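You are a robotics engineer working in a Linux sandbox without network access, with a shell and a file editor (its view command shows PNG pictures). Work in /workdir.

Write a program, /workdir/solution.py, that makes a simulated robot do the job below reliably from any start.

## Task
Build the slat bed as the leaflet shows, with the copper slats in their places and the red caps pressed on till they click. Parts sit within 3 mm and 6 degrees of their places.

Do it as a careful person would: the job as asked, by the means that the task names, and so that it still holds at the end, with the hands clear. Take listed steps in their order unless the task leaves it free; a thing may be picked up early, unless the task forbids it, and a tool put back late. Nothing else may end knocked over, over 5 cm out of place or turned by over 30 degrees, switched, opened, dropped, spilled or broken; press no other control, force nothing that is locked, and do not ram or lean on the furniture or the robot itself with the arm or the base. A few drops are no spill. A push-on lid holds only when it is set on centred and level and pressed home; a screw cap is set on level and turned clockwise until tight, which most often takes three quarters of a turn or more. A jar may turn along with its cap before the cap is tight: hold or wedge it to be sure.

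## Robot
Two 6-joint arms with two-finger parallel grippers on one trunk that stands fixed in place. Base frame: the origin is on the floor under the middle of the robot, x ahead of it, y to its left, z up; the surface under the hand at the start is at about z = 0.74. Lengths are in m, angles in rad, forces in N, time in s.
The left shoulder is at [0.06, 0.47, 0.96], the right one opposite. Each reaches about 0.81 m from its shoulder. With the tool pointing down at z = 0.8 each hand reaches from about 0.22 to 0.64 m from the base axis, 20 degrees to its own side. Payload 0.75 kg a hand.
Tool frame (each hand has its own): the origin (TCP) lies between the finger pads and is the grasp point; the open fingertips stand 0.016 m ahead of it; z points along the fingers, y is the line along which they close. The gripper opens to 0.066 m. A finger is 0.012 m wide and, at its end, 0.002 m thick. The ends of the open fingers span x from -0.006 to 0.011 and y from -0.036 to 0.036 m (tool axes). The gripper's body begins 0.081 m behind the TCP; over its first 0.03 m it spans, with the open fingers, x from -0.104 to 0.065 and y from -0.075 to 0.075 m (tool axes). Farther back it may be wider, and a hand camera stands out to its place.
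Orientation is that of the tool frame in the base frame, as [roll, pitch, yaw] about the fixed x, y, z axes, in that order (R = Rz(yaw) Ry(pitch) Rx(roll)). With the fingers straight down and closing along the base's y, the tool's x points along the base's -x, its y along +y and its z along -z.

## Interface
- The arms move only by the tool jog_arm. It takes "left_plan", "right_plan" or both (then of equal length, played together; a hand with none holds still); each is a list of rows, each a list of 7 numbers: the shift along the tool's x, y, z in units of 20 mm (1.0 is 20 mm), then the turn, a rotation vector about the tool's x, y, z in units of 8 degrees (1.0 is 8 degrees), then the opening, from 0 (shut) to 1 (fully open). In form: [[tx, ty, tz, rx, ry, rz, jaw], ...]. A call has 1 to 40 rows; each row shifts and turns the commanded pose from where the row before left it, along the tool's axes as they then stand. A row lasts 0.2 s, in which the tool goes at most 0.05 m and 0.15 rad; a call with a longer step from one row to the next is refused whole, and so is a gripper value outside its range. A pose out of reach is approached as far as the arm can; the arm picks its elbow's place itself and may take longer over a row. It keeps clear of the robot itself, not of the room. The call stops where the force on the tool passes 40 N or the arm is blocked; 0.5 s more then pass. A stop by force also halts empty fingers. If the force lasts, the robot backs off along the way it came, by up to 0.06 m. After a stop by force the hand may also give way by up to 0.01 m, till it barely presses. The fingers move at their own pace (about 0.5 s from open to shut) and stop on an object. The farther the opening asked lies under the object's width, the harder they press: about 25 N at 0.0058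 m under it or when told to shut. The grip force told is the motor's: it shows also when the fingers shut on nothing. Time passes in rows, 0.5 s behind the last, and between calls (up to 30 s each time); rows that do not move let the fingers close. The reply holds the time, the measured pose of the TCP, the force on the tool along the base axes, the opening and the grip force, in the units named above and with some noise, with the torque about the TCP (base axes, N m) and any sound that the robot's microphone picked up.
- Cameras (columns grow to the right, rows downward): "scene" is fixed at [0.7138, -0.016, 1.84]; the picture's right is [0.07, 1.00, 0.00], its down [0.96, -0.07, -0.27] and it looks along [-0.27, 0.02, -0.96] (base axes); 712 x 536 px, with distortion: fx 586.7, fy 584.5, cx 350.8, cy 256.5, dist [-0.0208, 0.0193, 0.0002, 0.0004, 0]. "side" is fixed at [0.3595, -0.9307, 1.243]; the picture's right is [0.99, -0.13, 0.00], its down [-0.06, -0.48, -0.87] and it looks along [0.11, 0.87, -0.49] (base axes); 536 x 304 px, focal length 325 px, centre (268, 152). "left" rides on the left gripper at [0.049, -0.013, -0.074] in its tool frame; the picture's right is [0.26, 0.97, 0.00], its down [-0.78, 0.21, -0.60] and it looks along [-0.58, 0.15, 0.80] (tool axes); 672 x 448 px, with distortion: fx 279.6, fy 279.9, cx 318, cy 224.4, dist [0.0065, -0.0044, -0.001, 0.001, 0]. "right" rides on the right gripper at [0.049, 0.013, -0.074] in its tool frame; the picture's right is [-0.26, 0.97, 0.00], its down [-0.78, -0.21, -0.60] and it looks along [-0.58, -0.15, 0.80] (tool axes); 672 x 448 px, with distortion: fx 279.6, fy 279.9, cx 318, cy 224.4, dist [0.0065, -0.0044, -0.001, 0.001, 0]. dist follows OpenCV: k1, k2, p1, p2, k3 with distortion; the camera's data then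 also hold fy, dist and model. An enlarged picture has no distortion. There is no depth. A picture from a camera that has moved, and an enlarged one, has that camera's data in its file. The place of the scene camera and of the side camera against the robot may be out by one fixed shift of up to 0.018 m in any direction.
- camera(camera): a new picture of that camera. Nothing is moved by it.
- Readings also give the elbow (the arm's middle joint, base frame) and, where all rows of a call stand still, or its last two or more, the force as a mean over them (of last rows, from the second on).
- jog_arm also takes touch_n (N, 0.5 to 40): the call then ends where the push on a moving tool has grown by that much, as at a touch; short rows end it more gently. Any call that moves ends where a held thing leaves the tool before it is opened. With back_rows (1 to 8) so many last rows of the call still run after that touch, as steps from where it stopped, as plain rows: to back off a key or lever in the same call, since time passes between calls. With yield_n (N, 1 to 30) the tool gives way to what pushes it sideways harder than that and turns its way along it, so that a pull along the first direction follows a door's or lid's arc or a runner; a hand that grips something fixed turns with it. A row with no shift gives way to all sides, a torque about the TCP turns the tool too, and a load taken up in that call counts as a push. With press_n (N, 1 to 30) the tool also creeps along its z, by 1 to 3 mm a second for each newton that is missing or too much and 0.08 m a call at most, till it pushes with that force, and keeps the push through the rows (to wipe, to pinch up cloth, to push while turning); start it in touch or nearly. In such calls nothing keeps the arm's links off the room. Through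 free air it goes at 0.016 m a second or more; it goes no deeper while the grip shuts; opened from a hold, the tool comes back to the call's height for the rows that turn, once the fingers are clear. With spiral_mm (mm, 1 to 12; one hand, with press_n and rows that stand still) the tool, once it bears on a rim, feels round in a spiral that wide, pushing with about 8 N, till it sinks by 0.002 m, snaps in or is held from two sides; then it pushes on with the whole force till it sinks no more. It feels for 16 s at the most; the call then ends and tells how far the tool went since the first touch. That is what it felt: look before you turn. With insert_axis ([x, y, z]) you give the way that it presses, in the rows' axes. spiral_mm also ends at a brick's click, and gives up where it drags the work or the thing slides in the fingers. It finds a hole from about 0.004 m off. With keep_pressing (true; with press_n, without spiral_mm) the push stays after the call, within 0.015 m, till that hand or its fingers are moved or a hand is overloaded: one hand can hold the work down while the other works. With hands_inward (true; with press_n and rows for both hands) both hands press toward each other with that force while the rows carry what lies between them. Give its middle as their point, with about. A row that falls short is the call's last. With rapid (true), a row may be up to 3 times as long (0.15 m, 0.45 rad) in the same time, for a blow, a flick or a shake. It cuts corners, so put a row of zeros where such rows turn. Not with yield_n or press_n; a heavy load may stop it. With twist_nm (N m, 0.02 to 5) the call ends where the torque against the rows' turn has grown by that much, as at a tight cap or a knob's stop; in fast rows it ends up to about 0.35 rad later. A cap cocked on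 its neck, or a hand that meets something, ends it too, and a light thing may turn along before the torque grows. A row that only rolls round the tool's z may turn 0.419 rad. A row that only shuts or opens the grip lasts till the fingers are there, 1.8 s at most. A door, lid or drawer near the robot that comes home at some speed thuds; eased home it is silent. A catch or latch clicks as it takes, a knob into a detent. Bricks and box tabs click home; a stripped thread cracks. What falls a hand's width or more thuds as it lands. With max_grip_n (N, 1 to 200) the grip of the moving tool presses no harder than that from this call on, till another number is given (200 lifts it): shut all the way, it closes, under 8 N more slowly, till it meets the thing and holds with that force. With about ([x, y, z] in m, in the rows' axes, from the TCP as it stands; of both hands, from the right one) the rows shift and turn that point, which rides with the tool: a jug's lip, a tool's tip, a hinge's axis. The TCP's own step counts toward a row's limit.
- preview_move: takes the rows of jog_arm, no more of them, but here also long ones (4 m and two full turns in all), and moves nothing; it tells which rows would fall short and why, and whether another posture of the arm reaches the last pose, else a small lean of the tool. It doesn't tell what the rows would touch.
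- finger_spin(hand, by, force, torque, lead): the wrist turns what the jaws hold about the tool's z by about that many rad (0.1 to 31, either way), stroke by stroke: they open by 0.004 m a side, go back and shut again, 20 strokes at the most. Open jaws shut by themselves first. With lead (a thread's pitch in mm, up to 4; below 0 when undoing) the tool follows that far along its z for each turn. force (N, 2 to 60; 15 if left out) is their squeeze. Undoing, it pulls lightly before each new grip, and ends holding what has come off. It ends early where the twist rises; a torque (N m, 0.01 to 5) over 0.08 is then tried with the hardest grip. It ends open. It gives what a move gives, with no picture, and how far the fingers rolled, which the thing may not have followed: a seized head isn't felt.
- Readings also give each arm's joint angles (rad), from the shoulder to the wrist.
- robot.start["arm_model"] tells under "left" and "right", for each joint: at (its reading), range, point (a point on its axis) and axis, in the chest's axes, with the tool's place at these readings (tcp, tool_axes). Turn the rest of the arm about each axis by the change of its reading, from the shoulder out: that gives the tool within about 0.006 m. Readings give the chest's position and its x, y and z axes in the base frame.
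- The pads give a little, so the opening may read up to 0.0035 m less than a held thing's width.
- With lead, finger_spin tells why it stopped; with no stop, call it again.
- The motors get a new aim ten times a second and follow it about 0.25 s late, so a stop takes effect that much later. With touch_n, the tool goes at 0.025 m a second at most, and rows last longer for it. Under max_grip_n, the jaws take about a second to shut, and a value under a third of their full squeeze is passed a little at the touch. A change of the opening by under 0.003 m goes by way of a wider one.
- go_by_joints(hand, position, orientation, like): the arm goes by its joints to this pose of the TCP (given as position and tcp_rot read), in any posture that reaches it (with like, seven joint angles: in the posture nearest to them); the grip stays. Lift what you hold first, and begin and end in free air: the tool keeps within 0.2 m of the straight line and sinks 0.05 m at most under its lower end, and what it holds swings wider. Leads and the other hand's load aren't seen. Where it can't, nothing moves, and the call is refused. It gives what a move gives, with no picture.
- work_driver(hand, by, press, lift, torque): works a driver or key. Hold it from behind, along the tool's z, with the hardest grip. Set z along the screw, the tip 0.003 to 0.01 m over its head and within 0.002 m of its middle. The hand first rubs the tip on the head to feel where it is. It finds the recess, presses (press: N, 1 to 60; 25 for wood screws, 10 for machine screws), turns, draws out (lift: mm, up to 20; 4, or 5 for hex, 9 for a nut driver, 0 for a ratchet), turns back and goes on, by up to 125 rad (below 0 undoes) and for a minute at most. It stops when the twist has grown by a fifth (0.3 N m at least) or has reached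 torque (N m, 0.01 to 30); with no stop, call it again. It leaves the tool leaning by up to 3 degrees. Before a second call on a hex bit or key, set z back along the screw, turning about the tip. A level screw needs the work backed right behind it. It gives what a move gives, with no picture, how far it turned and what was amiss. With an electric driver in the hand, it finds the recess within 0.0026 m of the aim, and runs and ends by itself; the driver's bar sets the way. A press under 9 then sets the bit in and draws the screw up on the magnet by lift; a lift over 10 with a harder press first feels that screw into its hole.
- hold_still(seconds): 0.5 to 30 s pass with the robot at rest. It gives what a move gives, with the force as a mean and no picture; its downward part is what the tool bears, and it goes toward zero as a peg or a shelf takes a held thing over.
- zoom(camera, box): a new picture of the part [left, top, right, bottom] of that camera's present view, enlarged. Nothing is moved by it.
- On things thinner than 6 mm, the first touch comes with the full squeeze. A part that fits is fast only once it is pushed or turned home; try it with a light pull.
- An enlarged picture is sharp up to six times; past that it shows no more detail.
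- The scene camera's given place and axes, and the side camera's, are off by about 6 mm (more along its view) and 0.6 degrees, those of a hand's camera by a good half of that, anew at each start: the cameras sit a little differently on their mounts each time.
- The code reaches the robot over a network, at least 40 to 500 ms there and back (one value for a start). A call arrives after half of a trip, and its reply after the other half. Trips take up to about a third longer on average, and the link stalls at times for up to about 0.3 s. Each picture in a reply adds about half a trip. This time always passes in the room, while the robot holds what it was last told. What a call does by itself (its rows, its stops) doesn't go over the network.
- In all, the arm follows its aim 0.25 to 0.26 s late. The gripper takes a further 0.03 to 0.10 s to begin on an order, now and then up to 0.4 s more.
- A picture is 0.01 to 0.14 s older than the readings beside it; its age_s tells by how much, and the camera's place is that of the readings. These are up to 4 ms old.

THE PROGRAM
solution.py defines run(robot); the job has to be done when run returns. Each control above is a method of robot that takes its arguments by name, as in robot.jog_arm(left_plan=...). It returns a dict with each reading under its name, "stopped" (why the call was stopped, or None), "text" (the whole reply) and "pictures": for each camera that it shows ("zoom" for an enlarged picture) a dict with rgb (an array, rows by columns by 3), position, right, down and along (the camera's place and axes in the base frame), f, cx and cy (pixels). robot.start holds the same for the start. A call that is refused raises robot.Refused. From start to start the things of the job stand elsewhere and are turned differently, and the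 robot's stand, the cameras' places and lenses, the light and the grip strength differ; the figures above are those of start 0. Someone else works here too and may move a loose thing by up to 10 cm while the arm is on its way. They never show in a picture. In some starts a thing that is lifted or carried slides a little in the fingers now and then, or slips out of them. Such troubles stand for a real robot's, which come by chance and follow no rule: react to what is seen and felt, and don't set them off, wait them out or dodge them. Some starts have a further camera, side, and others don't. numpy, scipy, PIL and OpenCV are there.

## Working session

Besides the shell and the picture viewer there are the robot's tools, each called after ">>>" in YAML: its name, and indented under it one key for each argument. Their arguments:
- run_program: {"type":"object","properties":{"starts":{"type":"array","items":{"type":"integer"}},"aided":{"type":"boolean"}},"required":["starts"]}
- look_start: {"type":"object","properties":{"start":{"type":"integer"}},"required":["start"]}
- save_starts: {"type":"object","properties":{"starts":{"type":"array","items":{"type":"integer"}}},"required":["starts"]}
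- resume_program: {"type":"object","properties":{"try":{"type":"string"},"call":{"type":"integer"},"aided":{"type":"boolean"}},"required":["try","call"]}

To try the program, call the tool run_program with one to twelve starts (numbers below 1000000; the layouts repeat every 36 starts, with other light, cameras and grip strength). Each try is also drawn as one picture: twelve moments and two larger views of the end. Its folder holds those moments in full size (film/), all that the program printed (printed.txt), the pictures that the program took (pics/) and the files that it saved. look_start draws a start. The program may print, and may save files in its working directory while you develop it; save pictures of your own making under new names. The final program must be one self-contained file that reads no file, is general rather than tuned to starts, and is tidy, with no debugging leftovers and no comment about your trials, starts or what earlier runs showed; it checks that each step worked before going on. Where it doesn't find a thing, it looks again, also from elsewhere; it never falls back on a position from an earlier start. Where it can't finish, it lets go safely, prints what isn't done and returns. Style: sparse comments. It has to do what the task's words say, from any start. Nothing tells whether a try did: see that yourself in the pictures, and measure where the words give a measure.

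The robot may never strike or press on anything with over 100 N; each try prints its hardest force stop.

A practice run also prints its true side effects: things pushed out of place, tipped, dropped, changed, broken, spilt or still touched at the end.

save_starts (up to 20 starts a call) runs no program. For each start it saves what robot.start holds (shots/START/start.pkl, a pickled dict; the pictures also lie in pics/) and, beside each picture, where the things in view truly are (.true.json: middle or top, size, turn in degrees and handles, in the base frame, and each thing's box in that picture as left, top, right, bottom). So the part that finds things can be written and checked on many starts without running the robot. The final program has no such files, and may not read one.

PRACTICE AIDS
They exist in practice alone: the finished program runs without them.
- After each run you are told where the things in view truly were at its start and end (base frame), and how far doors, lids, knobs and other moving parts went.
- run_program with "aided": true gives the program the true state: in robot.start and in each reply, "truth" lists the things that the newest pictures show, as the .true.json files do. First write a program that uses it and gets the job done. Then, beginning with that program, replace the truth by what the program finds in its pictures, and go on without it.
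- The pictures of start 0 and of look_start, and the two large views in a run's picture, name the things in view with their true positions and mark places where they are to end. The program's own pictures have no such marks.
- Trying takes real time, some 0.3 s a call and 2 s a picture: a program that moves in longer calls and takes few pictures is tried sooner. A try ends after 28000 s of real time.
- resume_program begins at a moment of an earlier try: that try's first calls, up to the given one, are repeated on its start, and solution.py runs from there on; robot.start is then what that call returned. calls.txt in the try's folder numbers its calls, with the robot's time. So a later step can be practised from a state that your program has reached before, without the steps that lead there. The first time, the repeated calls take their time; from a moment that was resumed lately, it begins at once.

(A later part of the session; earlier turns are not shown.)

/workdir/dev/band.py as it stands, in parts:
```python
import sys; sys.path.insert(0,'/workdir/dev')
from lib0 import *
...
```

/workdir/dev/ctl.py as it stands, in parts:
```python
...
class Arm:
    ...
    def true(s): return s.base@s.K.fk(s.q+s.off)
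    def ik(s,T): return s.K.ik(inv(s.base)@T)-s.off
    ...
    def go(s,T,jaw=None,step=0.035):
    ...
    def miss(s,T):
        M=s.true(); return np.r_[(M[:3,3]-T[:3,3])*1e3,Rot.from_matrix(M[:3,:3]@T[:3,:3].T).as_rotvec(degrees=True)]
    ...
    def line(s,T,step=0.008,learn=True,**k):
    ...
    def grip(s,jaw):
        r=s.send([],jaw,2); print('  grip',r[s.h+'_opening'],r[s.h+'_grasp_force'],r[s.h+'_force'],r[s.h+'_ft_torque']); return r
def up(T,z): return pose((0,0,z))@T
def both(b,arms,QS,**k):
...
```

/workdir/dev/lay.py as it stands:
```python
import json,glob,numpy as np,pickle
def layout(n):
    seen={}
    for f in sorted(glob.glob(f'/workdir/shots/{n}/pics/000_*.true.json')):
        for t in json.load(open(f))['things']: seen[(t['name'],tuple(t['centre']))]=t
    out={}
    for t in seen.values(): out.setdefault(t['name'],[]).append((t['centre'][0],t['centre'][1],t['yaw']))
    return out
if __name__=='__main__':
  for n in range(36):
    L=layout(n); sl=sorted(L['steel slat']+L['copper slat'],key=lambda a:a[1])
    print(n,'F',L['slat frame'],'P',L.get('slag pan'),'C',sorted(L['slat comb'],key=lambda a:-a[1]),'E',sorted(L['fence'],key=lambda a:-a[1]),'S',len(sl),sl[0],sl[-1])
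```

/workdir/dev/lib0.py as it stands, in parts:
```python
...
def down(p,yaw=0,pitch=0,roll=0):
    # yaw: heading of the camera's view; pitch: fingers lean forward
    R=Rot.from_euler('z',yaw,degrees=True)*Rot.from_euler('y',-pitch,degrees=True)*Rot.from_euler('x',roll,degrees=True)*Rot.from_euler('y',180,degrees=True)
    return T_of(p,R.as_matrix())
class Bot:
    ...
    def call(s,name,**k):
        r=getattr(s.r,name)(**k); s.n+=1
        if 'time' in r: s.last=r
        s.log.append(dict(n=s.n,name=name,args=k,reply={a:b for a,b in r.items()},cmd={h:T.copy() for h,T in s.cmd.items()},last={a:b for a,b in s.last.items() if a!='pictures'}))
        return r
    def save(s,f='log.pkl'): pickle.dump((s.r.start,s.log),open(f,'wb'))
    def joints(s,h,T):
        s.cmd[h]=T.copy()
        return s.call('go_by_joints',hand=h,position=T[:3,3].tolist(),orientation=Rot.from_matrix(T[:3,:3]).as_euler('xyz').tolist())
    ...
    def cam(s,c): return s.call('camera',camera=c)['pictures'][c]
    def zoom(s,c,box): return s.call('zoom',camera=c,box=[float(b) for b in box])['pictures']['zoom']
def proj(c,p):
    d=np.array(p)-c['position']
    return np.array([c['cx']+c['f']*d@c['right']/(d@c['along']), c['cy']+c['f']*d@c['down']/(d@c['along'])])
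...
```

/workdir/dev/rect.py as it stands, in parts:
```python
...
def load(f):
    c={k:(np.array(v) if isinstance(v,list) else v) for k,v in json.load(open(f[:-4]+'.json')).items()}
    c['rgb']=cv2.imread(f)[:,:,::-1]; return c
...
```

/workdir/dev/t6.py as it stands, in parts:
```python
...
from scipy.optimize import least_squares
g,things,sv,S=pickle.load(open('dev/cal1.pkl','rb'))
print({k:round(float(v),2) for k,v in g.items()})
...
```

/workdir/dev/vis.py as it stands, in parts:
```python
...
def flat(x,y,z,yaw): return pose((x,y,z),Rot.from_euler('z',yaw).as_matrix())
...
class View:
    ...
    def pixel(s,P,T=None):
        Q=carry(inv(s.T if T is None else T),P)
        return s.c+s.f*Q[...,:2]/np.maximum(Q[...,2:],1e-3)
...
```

```bash
cd /workdir; head -34 runs/012_start0/printed.txt
```

```text
zero [ 3.7  6.9 15.3 -2.2  1.  10.5] [-6.68, -4.1, 1.01] [-0.09, 0.24, -0.02] 6.1
zero [ 3.7  6.9 15.3 -2.2  1.  10.5] [-6.42, -3.61, 0.79] [-0.08, 0.24, -0.03] 7.3
zero [ 3.7  6.9 15.3 -2.2  1.  10.5] [-5.98, -3.6, 1.08] [-0.05, 0.21, -0.05] 8.4
zero [ 3.7  6.9 14.3 -2.2  1.  10.5] [-5.78, -3.4, 0.8] [-0.03, 0.22, -0.05] 9.6
tiny [ 3.7  6.9 14.3 -2.2  1.  10.5] [-5.09, -3.35, 0.84] [-0.02, 0.15, -0.02] 11.0
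tiny [ 3.7  6.9 14.3 -2.2  1.  10.5] [-4.7, -2.82, 0.91] [-0.03, 0.16, -0.01] 12.3
tiny [ 3.7  7.9 12.3 -2.3 -1.  10.4] [-4.42, -2.72, 0.85] [-0.01, 0.19, -0.06] 13.7
tiny [ 3.7  7.8 12.3 -2.3 -1.  10.4] [-4.03, -2.48, 1.06] [-0.01, 0.14, -0.06] 15.0
step [ 0.7  4.8 17.3 -0.3 -4.   0.4] [-6.57, -4.35, 0.02] [0.01, -0.16, 0.03] 16.4
step [ 1.7  1.8 20.3 -2.3 -9.  -4.6] [-7.7, -4.51, 0.08] [0.06, -0.19, 0.01] 17.8
step [-0.3  5.8 12.3  0.7  2.  -0.6] [-7.42, -5.1, -0.22] [0.1, -0.2, 0.01] 19.1
step [-1.3  2.8 17.3  0.7 -5.  -4.6] [-7.51, -5.02, -0.08] [0.07, -0.22, 0.02] 20.5
step [ 0.7  4.8 13.3 -2.3 -2.   4.4] [-5.19, -3.76, 0.28] [-0.05, -0.01, 0.02] 21.8
step [-2.3  7.8 12.3 -0.3 -2.  -3.6] [-7.59, -5.28, -0.41] [0.07, -0.24, 0.01] 23.2
step [-1.3  5.8 10.3  0.7  0.  -5.6] [-4.02, -3.04, 1.12] [-0.16, 0.15, 0.06] 24.5
step [ 0.7  2.8 13.3  0.7 -1.  -4.6] [-6.59, -4.61, 0.18] [0.02, -0.12, 0.02] 25.9
byjoints [ 1.7  3.8 13.3 -9.3  0.   4.4] None [0.08, -0.15, -0.01] 26.7
byjoints [-1.3  3.8 16.3 -3.3 -5.  -3.6] None [0.08, -0.23, 0.02] 27.4
byjoints [-3.3  4.8 15.3 -1.3 -1.  -6.6] None [0.09, -0.25, 0.02] 28.2
byjoints [ -1.3  -0.2  22.3  -4.3 -11.   -1.6] None [0.01, -0.22, 0.0] 29.0
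byjoints [-4.3  3.8 16.3 -0.3 -4.  -5.6] None [0.13, -0.26, -0.03] 29.7
byjoints [ -1.3   2.8  19.3  -1.3  -9.  -10.6] None [0.12, -0.24, -0.01] 30.5
byjoints [ 0.7  6.8 12.3 -8.3 -1.   2.4] None [0.06, -0.25, 0.04] 31.3
byjoints [-2.3  3.8 16.3 -4.3 -6.  -4.6] None [0.07, -0.23, -0.01] 32.0
slow [-2.3 14.8 11.3 -5.3 -4.  -2.6] [2.85, 2.79, -0.27] [-0.06, -0.02, -0.02] 35.2
slow [ 0.7 24.8  0.3 -6.3  9.   5.4] [-3.16, -2.98, -2.14] [0.13, -0.22, 0.02] 38.4
slow [-1.3 34.8  5.3 -4.3  6.   2.4] [0.63, 0.72, -5.01] [0.11, -0.23, -0.01] 41.5
slow [-2.3 34.8  8.3 -4.3  1.  -0.6] [7.24, 5.76, -2.94] [-0.23, 0.13, 0.06] 44.7
slow [-2.3 32.8 12.3 -7.3  0.  -0.6] [2.66, 2.26, -5.26] [0.17, -0.18, -0.04] 47.8
slow [-3.3 33.8 10.3 -3.3  4.  -1.6] [2.16, 1.47, -5.28] [0.14, -0.2, -0.03] 51.0
  line miss [-0.3  -0.23  1.46 -0.13 -0.34 -0.18] e [-4. -1. 10.  3. -2.  4.] F [1.3, -2.3, 4.0] 0.0192 0.0
  grip 0.0068 25.4 [-3.3, 2.4, 2.8] [-0.07, -0.31, -0.06]
  line miss [ 2.39 -0.34  4.28  0.1  -0.39  0.04] e [-1. -3.  1. -4. 10.  2.] F [2.2, 0.6, 3.4] 0.0195 0.0
  grip 0.0066 24.9 [-1.5, -1.5, 5.6] [-0.05, -0.07, 0.09]
```

```bash
cd /workdir; cat dev/rect.py; cat > dev/t7.py <<'E'
import sys,pickle; sys.path.insert(0,'/workdir/dev')
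from geo import *
g,things,sv,S=pickle.load(open('dev/cal1.pkl','rb'))
def top(views,z,x0,x1,y0,y1,k):
    X,Y=np.meshgrid(np.arange(x1,x0,-k),np.arange(y1,y0,-k),indexing='ij'); P=np.dstack([X,Y,X*0+z]); out=np.zeros(X.shape+(3,),'u1')
    for v in views:
        u=v.pixel(P,v.node.T).astype('f4'); m=(u>0).all(2)&(u<v.size-1).all(2); out[m]=cv2.remap(v.rgb,u[...,0],u[...,1],cv2.INTER_LINEAR)[m]
    return out
im=top(sv,.752,.26,.70,-.52,.52,.0005).copy()
for x in np.arange(.30,.70,.05): r=int((.70-x)/.0005); im[r,::4]=255; cv2.putText(im,'%.2f'%x,(0,r),0,.5,(0,0,255))
for y in np.arange(-.5,.52,.05): c=int((.52-y)/.0005); im[::4,c]=255; cv2.putText(im,'%.2f'%y,(c,12),0,.5,(0,0,255))
cv2.imwrite('v/a.png',im[:,:,::-1])
E
python dev/t7.py
```

```text
import sys,json,numpy as np,cv2
def load(f):
    c={k:(np.array(v) if isinstance(v,list) else v) for k,v in json.load(open(f[:-4]+'.json')).items()}
    c['rgb']=cv2.imread(f)[:,:,::-1]; return c
def rect(c,o,ex,ey,xs,ys,res):
    X,Y=np.meshgrid(np.arange(*xs,res),np.arange(*ys,res)[::-1])
    P=o+X[...,None]*ex/1000+Y[...,None]*ey/1000-c['position']
    z=P@c['along']; u=c['cx']+c['f']*(P@c['right'])/z; v=c['cy']+c['f']*(P@c['down'])/z
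    im=cv2.remap(c['rgb'],u.astype('f4')-.5,v.astype('f4')-.5,cv2.INTER_CUBIC)
    im=np.clip(255*(im/255.)**0.7,0,255).astype('u1')
    for x in range(int(np.ceil(xs[0]/10))*10,int(xs[1]),10):
        p=int((x-xs[0])/res); cv2.line(im,(p,0),(p,8),(255,255,0)); cv2.putText(im,str(x),(p+2,18),0,0.35,(255,255,0))
    for y in range(int(np.ceil(ys[0]/10))*10,int(ys[1]),10):
        p=int((ys[1]-y)/res); cv2.line(im,(0,p),(8,p),(255,255,0)); cv2.putText(im,str(y),(10,p+3),0,0.35,(255,255,0))
    return im
if __name__=='__main__':
    a=np.radians(-93); ex=np.array([np.cos(a),np.sin(a),0]); ey=np.array([-np.sin(a),np.cos(a),0])
    R='runs/003_start14/pics/'
    A=rect(load(R+'007_zoom.png'),np.array([0.645,-0.111,0.788]),ex,ey,(115,170),(-100,100),0.2)
    B=rect(load(R+'006_zoom.png'),np.array([0.645,-0.111,0.788]),ex,ey,(-170,-115),(-100,100),0.2)
    a=np.radians(1); ex=np.array([np.cos(a),np.sin(a),0]); ey=np.array([-np.sin(a),np.cos(a),0])
    C=rect(load(R+'009_zoom.png'),np.array([0.583,-0.396,0.749]),-ey,ex,(-20,60),(-30,170),0.2)
    D=rect(load(R+'010_zoom.png'),np.array([0.583,-0.396,0.749]),-ey,ex,(-20,60),(-170,30),0.2)
    cv2.imwrite('v/a.png',np.hstack([B,A,C,D])[:,:,::-1])
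```

View /workdir/v/a.png

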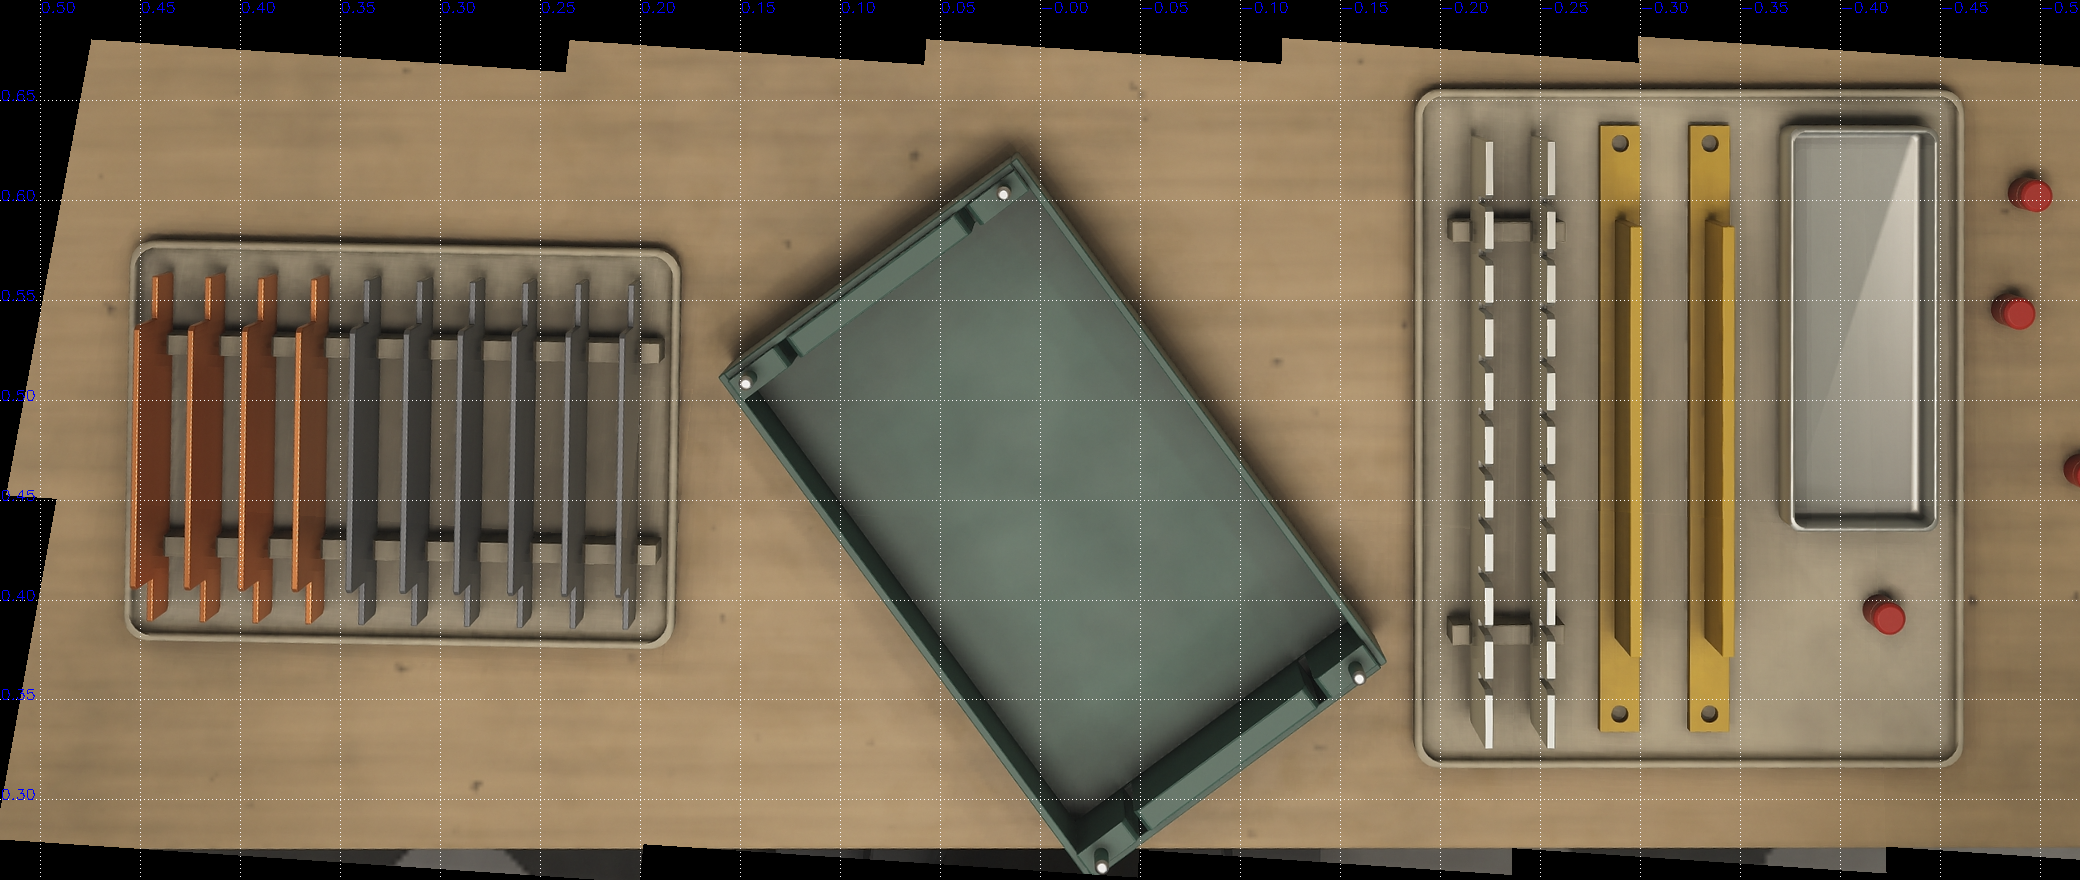

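```bash
cd /workdir; cat > dev/t8.py <<'E'
import sys,pickle; sys.path.insert(0,'/workdir/dev')
from geo import *; from lay import layout
ims=[]; edges={}
for n in range(36):
    st=pickle.load(open(f'shots/{n}/start.pkl','rb')); v=View(st['pictures']['scene']); k=.004
    X,Y=np.meshgrid(np.arange(1.0,.1,-k),np.arange(.7,-1.0,-k),indexing='ij'); u=v.pixel(np.dstack([X,Y,X*0+.74])).astype('f4')
    im=cv2.remap(v.rgb,u[...,0],u[...,1],cv2.INTER_LINEAR); f=im.astype(float)+8
    warm=np.log(f[...,0]/f[...,2])[:,75:300]; d=np.median(warm[:-2]-warm[2:],axis=1); i=np.argmax(d[110:])+111; edges[n]=X[i,0]
    im[i,::6]=(255,0,0); cv2.putText(im,'%d %.3f %.3f'%(n,X[i,0],layout(n)['slat comb'][0][0]-X[i,0]),(2,220),0,.5,(255,255,0)); ims.append(im)
cv2.imwrite('v/a.png',np.vstack([np.hstack(ims[i:i+4]) for i in range(0,36,4)])[:,:,::-1]); pickle.dump(edges,open('dev/edges.pkl','wb'))
E
python dev/t8.py
```

```text
(no output)
```

View /workdir/v/a.png

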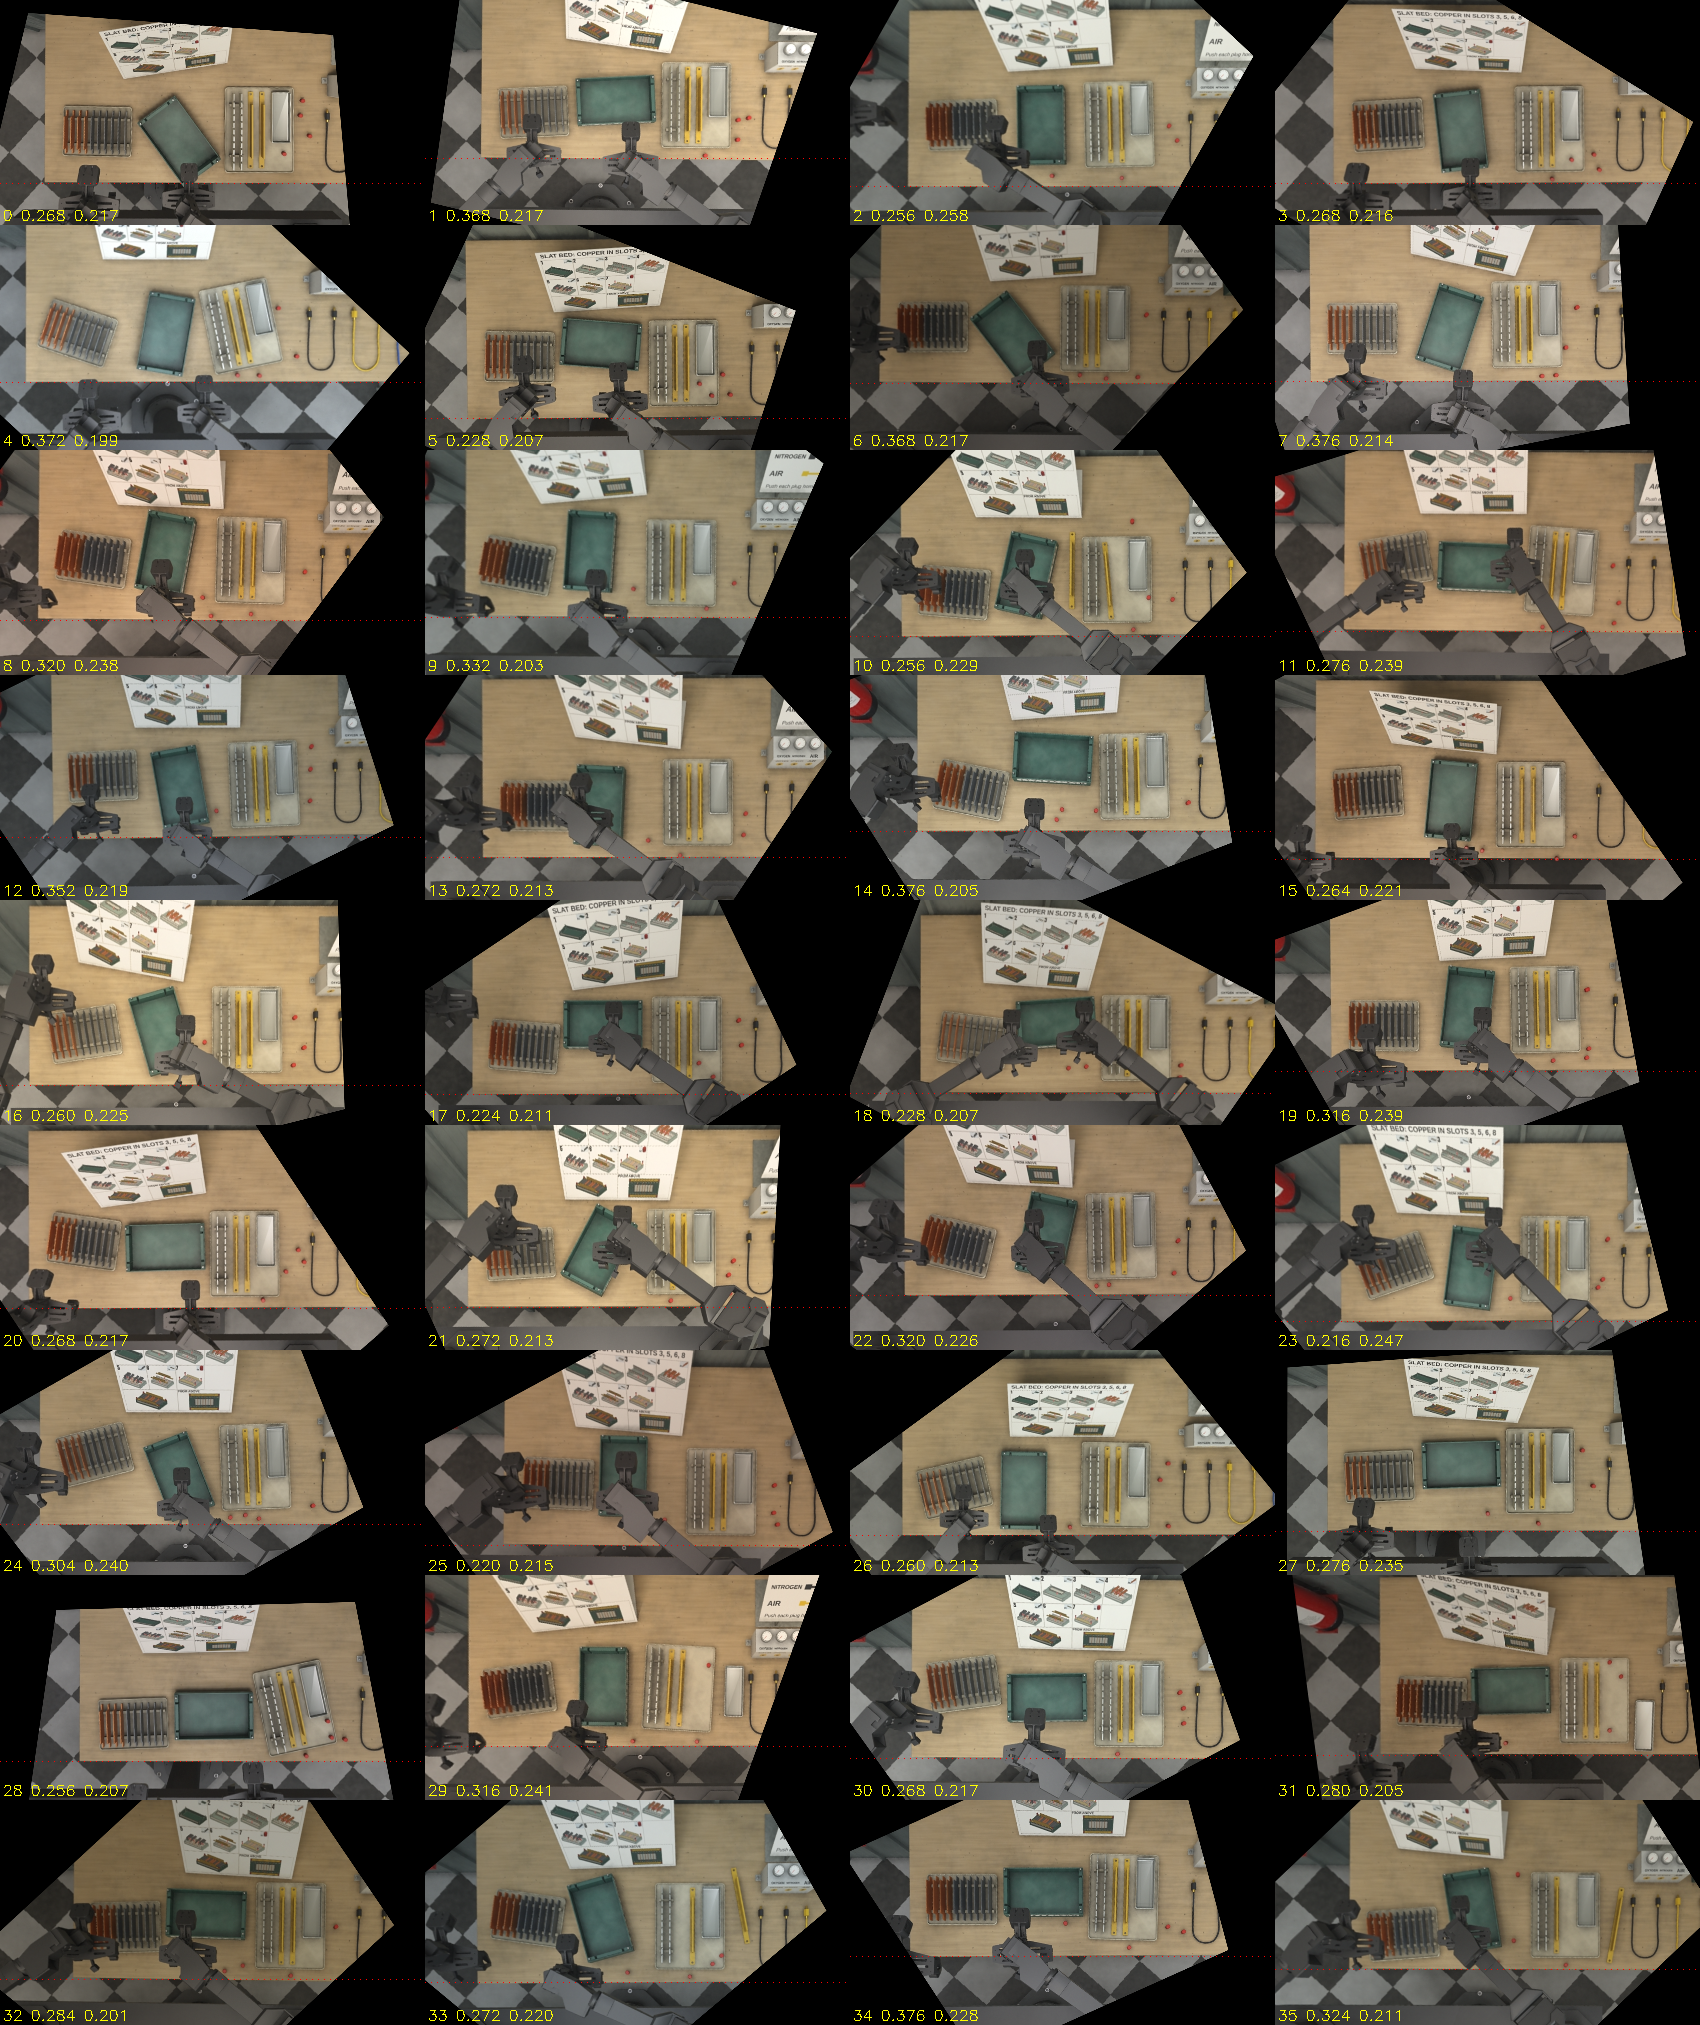

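```bash
cd /workdir; cat > dev/t9.py <<'E'
import sys,pickle; sys.path.insert(0,'/workdir/dev')
import numpy as np
from lay import layout
edges={k:round((v-.025)/.05)*.05+.025 for k,v in pickle.load(open('dev/edges.pkl','rb')).items()}
S=np.array([[.06,.47],[.06,-.47]]); RW=0.595
def margins(c,yaw,lean=40,a=.03):
    u=np.stack([np.cos(yaw),np.sin(yaw)],-1); v=np.stack([-u[...,1],u[...,0]],-1); b=.2*np.sin(np.radians(lean))
    def m(p,ax,l): return np.array([RW-np.minimum(*[np.linalg.norm(p+k*l*ax-s,axis=-1) for k in(1,-1)]) for s in S])
    sl=np.array([m(c+u*s,v,b+a) for s in(-.117,-.06,0,.06,.117)]); fe=np.array([m(c+v*s,u,b+a) for s in(-.076,.076)])
    ca=np.array([[RW+.2*np.sin(np.radians(38))-np.linalg.norm(c+u*x+v*y-s,axis=-1) for s in S] for x in(-.143,.143) for y in(-.076,.076)])
    return sl,fe,ca
def rect(x,y,yaw,x0,x1,y0,y1,n=12):
    t=np.linspace(0,1,n); P=np.r_[np.c_[x0+(x1-x0)*t,t*0+y0],np.c_[x0+(x1-x0)*t,t*0+y1],np.c_[t*0+x0,y0+(y1-y0)*t],np.c_[t*0+x1,y0+(y1-y0)*t]]
    a=np.radians(yaw); return P@np.array([[np.cos(a),np.sin(a)],[-np.sin(a),np.cos(a)]])+(x,y)
for n in range(36):
    L=layout(n); x,y,yaw=L['slat frame'][0]; yaw=np.radians((yaw+60)%180-60); c1=max(L['slat comb'],key=lambda a:a[1]); s1=min(L['steel slat'],key=lambda a:a[1])
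    O=np.r_[rect(*c1,-.17,.17,-.245,.03,40),rect(*s1,-.1,.1,-.023,.255,40)]
    D=np.array(np.meshgrid(np.arange(-.24,.03,.01),np.arange(-.1,.101,.01),np.radians(np.arange(-40,41,5)))).reshape(3,-1).T
    c=D[:,:2]+(x,y); a=D[:,2]+yaw; d=O[None]-c[:,None]; lx=d[...,0]*np.cos(a)[:,None]+d[...,1]*np.sin(a)[:,None]; ly=-d[...,0]*np.sin(a)[:,None]+d[...,1]*np.cos(a)[:,None]
    free=np.maximum(abs(lx)-.152,abs(ly)-.09).min(1)>.003
    over=edges[n]-(c[:,0]-.152*abs(np.cos(a))-.09*abs(np.sin(a))); sl,fe,ca=margins(c,a)
    cost=np.linalg.norm(D[:,:2],axis=1)+abs(D[:,2])*.17+np.maximum(0,over)*1
    s=f'{n:2d} e{edges[n]:.3f} y{np.degrees(yaw):4.0f}'
    for name,m in(('any',np.minimum.reduce([sl.max(1).min(0),fe.max(1).min(0),ca.max(1).min(0)])),('slatH',np.minimum.reduce([sl.max(1).min(0),fe[:,1].min(0),ca.max(1).min(0)])),('direct',np.minimum.reduce([sl[:,0].min(0),fe[:,1].min(0),ca.max(1).min(0)]))):
        ok=free&(m>0)&(c[:,0]>edges[n]+.05)
        if ok.any(): i=np.argmin(np.where(ok,cost,9)); s+=f' | {name} {D[i,0]*1e3:4.0f} {D[i,1]*1e3:4.0f} {np.degrees(D[i,2]):3.0f} o{max(0,over[i])*1e3:3.0f}'
        else: s+=f' | {name} ---                '
    print(s)
E
python dev/t9.py
```

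```text
 0 e0.275 y  36 | any    0   -0   0 o  3 | slatH    0   -0   0 o  3 | direct    0   -0   0 o  3
 1 e0.375 y  93 | any  -50  -10 -10 o  0 | slatH  -50  -10 -10 o  0 | direct -130   -0 -30 o 58
 2 e0.275 y   1 | any  -30   -0   0 o  0 | slatH  -30   -0   0 o  0 | direct  -10   -0  20 o  0
 3 e0.275 y   6 | any  -20   -0   0 o  0 | slatH  -20   -0   0 o  0 | direct  -10   10  10 o  0
 4 e0.375 y -10 | any  -70   -0  -5 o 52 | slatH  -90  -20  15 o 61 | direct  -90  -20  15 o 61
 5 e0.225 y  85 | any  -10   -0   0 o  0 | slatH  -10   -0   0 o  0 | direct    0   -0 -15 o  0
 6 e0.375 y  38 | any    0   -0  20 o  0 | slatH    0   -0  20 o  0 | direct    0   -0  20 o  0
 7 e0.375 y -18 | any  -80   50   0 o 56 | slatH  -90  -20  15 o 51 | direct  -90   -0  30 o 61
 8 e0.325 y -10 | any  -90  -10   0 o  7 | slatH -100  -50   5 o 11 | direct  -90  -20  20 o  7
 9 e0.325 y  -3 | any  -80  -10 -10 o  2 | slatH -100  -50   0 o 11 | direct  -90  -20  10 o  6
10 e0.275 y -13 | any  -30   10   0 o  0 | slatH  -30  -10   5 o  0 | direct  -10   10  25 o  0
11 e0.275 y  88 | any    0   -0   0 o  0 | slatH    0   -0   0 o  0 | direct  -40   -0 -40 o  0
12 e0.375 y   9 | any  -70   10   5 o 56 | slatH  -70   10   5 o 56 | direct  -70   10   5 o 56
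13 e0.275 y  -3 | any  -10   -0   0 o  0 | slatH  -10  -20   0 o  0 | direct  -10   -0   5 o  0
14 e0.375 y  87 | any -100   10   0 o  0 | slatH -100   10   0 o  0 | direct -170   10 -40 o 69
15 e0.275 y  -5 | any  -30   -0   0 o  0 | slatH  -30  -20   0 o  0 | direct  -20   10  15 o  0
16 e0.275 y  16 | any  -10   -0   0 o  0 | slatH    0   -0   5 o  0 | direct    0   -0   5 o  0
17 e0.225 y  90 | any    0   -0   0 o  0 | slatH    0   -0   0 o  0 | direct    0   -0 -15 o  0
18 e0.225 y  94 | any    0   -0   0 o  0 | slatH    0   -0   0 o  0 | direct  -80   -0 -40 o  0
19 e0.325 y  -7 | any  -60  -50   0 o  0 | slatH  -60  -50   0 o  0 | direct  -60   20  25 o  5
20 e0.275 y  91 | any  -10   -0   0 o  0 | slatH    0   -0 -15 o  0 | direct    0   -0 -15 o  0
21 e0.275 y -28 | any  -30   10   0 o  0 | slatH  -10  -20  25 o  0 | direct  -10   -0  35 o  0
22 e0.325 y -13 | any  -50  -10   0 o  2 | slatH  -50  -10   0 o  2 | direct  -40   10  40 o  0
23 e0.225 y  -8 | any    0   -0   0 o  0 | slatH    0   -0   0 o  0 | direct  -10   -0  15 o  0
24 e0.325 y  21 | any  -10  -10  -5 o  3 | slatH  -10  -10  -5 o  3 | direct  -10  -10  -5 o  3
25 e0.225 y  -1 | any  -10   -0   0 o  0 | slatH  -10   -0   0 o  0 | direct -100   10   0 o  0
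26 e0.275 y  -1 | any    0   -0   0 o  0 | slatH    0   -0   0 o  0 | direct  -10   -0   0 o  0
27 e0.275 y  92 | any  -10   -0  -5 o  0 | slatH  -10   -0  -5 o  0 | direct  -60   -0 -30 o  0
28 e0.275 y  91 | any    0   -0   0 o  0 | slatH    0   -0   0 o  0 | direct ---                
29 e0.325 y  -1 | any  -70   -0  -5 o  5 | slatH  -80  -20   0 o  8 | direct  -70   10  10 o  8
30 e0.275 y  91 | any    0   -0   0 o  0 | slatH    0   -0   0 o  0 | direct  -70   20 -35 o  4
31 e0.275 y  91 | any    0   -0   0 o  0 | slatH    0   -0   0 o  0 | direct ---                
32 e0.275 y  89 | any    0   -0   0 o  0 | slatH    0   -0   0 o  0 | direct ---                
33 e0.275 y  15 | any  -30  -10   0 o  0 | slatH  -30  -10   0 o  0 | direct  -30  -10   0 o  0
34 e0.375 y  90 | any  -70  -10   0 o  0 | slatH  -70  -10   0 o  0 | direct -160   20 -35 o 83
35 e0.325 y   9 | any  -50  -10  -5 o  0 | slatH  -50  -10  -5 o  0 | direct  -60  -20  25 o 19
```

```bash
cd /workdir
cat > solution.py <<'E'
import sys; sys.path.insert(0,'/workdir/dev')
from ctl import *
from vis import carry
np.set_printoptions(suppress=True,linewidth=200)
def scene(b,p,w=60):
    c=b.r.start['pictures']['scene']; u,v=proj(c,p); b.zoom('scene',[u-w,v-w*.75,u+w,v+w*.75])
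def main(b):
    L,R=Arm(b,'left'),Arm(b,'right'); F=flat(0.448,-0.006,0.74,np.radians(36))
    for A in(L,R):
        A.learn=lambda *a:None; A.lo=np.array([-3,5,4,-2,-2,-2])*1e-3; A.hi=np.array([3,38,17,2,5,3])*1e-3
    L.go(down([.38,.16,.93],-90,42))
    for yaw,jaw in((0,.3),(90,.3),(-90+1,.3)):
        R.go(down([.38,-.12,.90],yaw,0),jaw); c=b.cam('left'); u,v=proj(c,[.38,-.12,.97]); b.zoom('left',[u-180,max(0,v-120),u+180,max(0,v-120)+240]); scene(b,[.38,-.12,.97],90)
    R.go(down([.38,-.25,.90],0,0))
    grips=[down([.08,.088,.036],180,0),down([-.144,-.0,.04],90,0)]
    grips=[down([.06,.088,.036],0,10),down([-.144,-.0,.04],90,15)]
    hand=lambda F,i:F@grips[i]
    for i,A in enumerate((L,R)):
        G=hand(F,i); A.go(up(G,.08),.5); A.line(G); A.grip(0); b.cam(A.h)
    for k in range(14):
        Fk=flat(0.448+min(k+1,9)*.012,-0.006,0.74,np.radians(36-max(0,k-8)*5))
        QS=[]
        for i,A in enumerate((L,R)):
            a=A.aim; q=A.ik(hand(Fk,i))-(A.lo+A.hi)/2; QS.append([a+(q-a)*(j+1)/4 for j in range(4)])
        r=both(b,(L,R),QS)
        print(k,*[(A.miss(hand(Fk,i))[:3].round(1),r[A.h+'_force'],r[A.h+'_opening']) for i,A in enumerate((L,R))])
        if r['stopped']: break
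    scene(b,F[:3,3],140); b.cam('left'); b.cam('right'); b.cam('side')
    both(b,(L,R),[[(A.aim+A.q-(A.lo+A.hi)/2)/2,A.q-(A.lo+A.hi)/2] for A in(L,R)])
    for A in(L,R): A.grip(.5); A.line(up(A.true(),.08))
def run(robot):
    b=Bot(robot)
    b.joints('left',down([0.35,0.35,1.02])); b.joints('right',down([0.3,-0.25,1.0]))
    try: main(b)
    finally: b.save()
E
python - <<'E'
import sys; sys.path.insert(0,'/workdir/dev')
from ctl import *
np.set_printoptions(suppress=True,precision=2)
for F in(flat(0.448,-0.006,0.74,np.radians(36)),flat(0.556,-0.006,0.74,np.radians(36)),flat(0.556,-0.006,0.74,np.radians(11))):
  print(Kin('left').ik(F@down([.06,.088,.036],0,10)),Kin('left').ik(F@down([-.0,.088,.036],0,0)),Kin('right').ik(F@down([-.144,-.0,.04],90,15)))
print(Kin('left').ik(down([.38,.16,.93],-90,42)),[Kin('right').ik(down([.38,-.12,.90],y,0)) for y in(0,90,-89)])
E
```

```text
[-0.83  0.85  1.22  0.2   1.07 -1.55] [-0.88  0.83  1.23  0.    1.08 -1.51] [ 0.84  0.63  1.65  0.35  0.84 -1.59]
None [-0.74  1.23  0.44  0.    1.47 -1.37] [ 0.69  0.85  1.2   0.3   1.09 -1.65]
None None [ 0.81  0.85  1.2   0.26  0.95 -1.09]
[-0.5   0.19  1.96 -0.92  0.82  1.66] [array([ 0.83,  0.48,  1.43, -0.  ,  1.23,  0.83]), array([ 0.83,  0.48,  1.43,  0.  ,  1.23, -0.74]), array([ 0.83,  0.48,  1.43, -0.  ,  1.23,  2.38])]
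```

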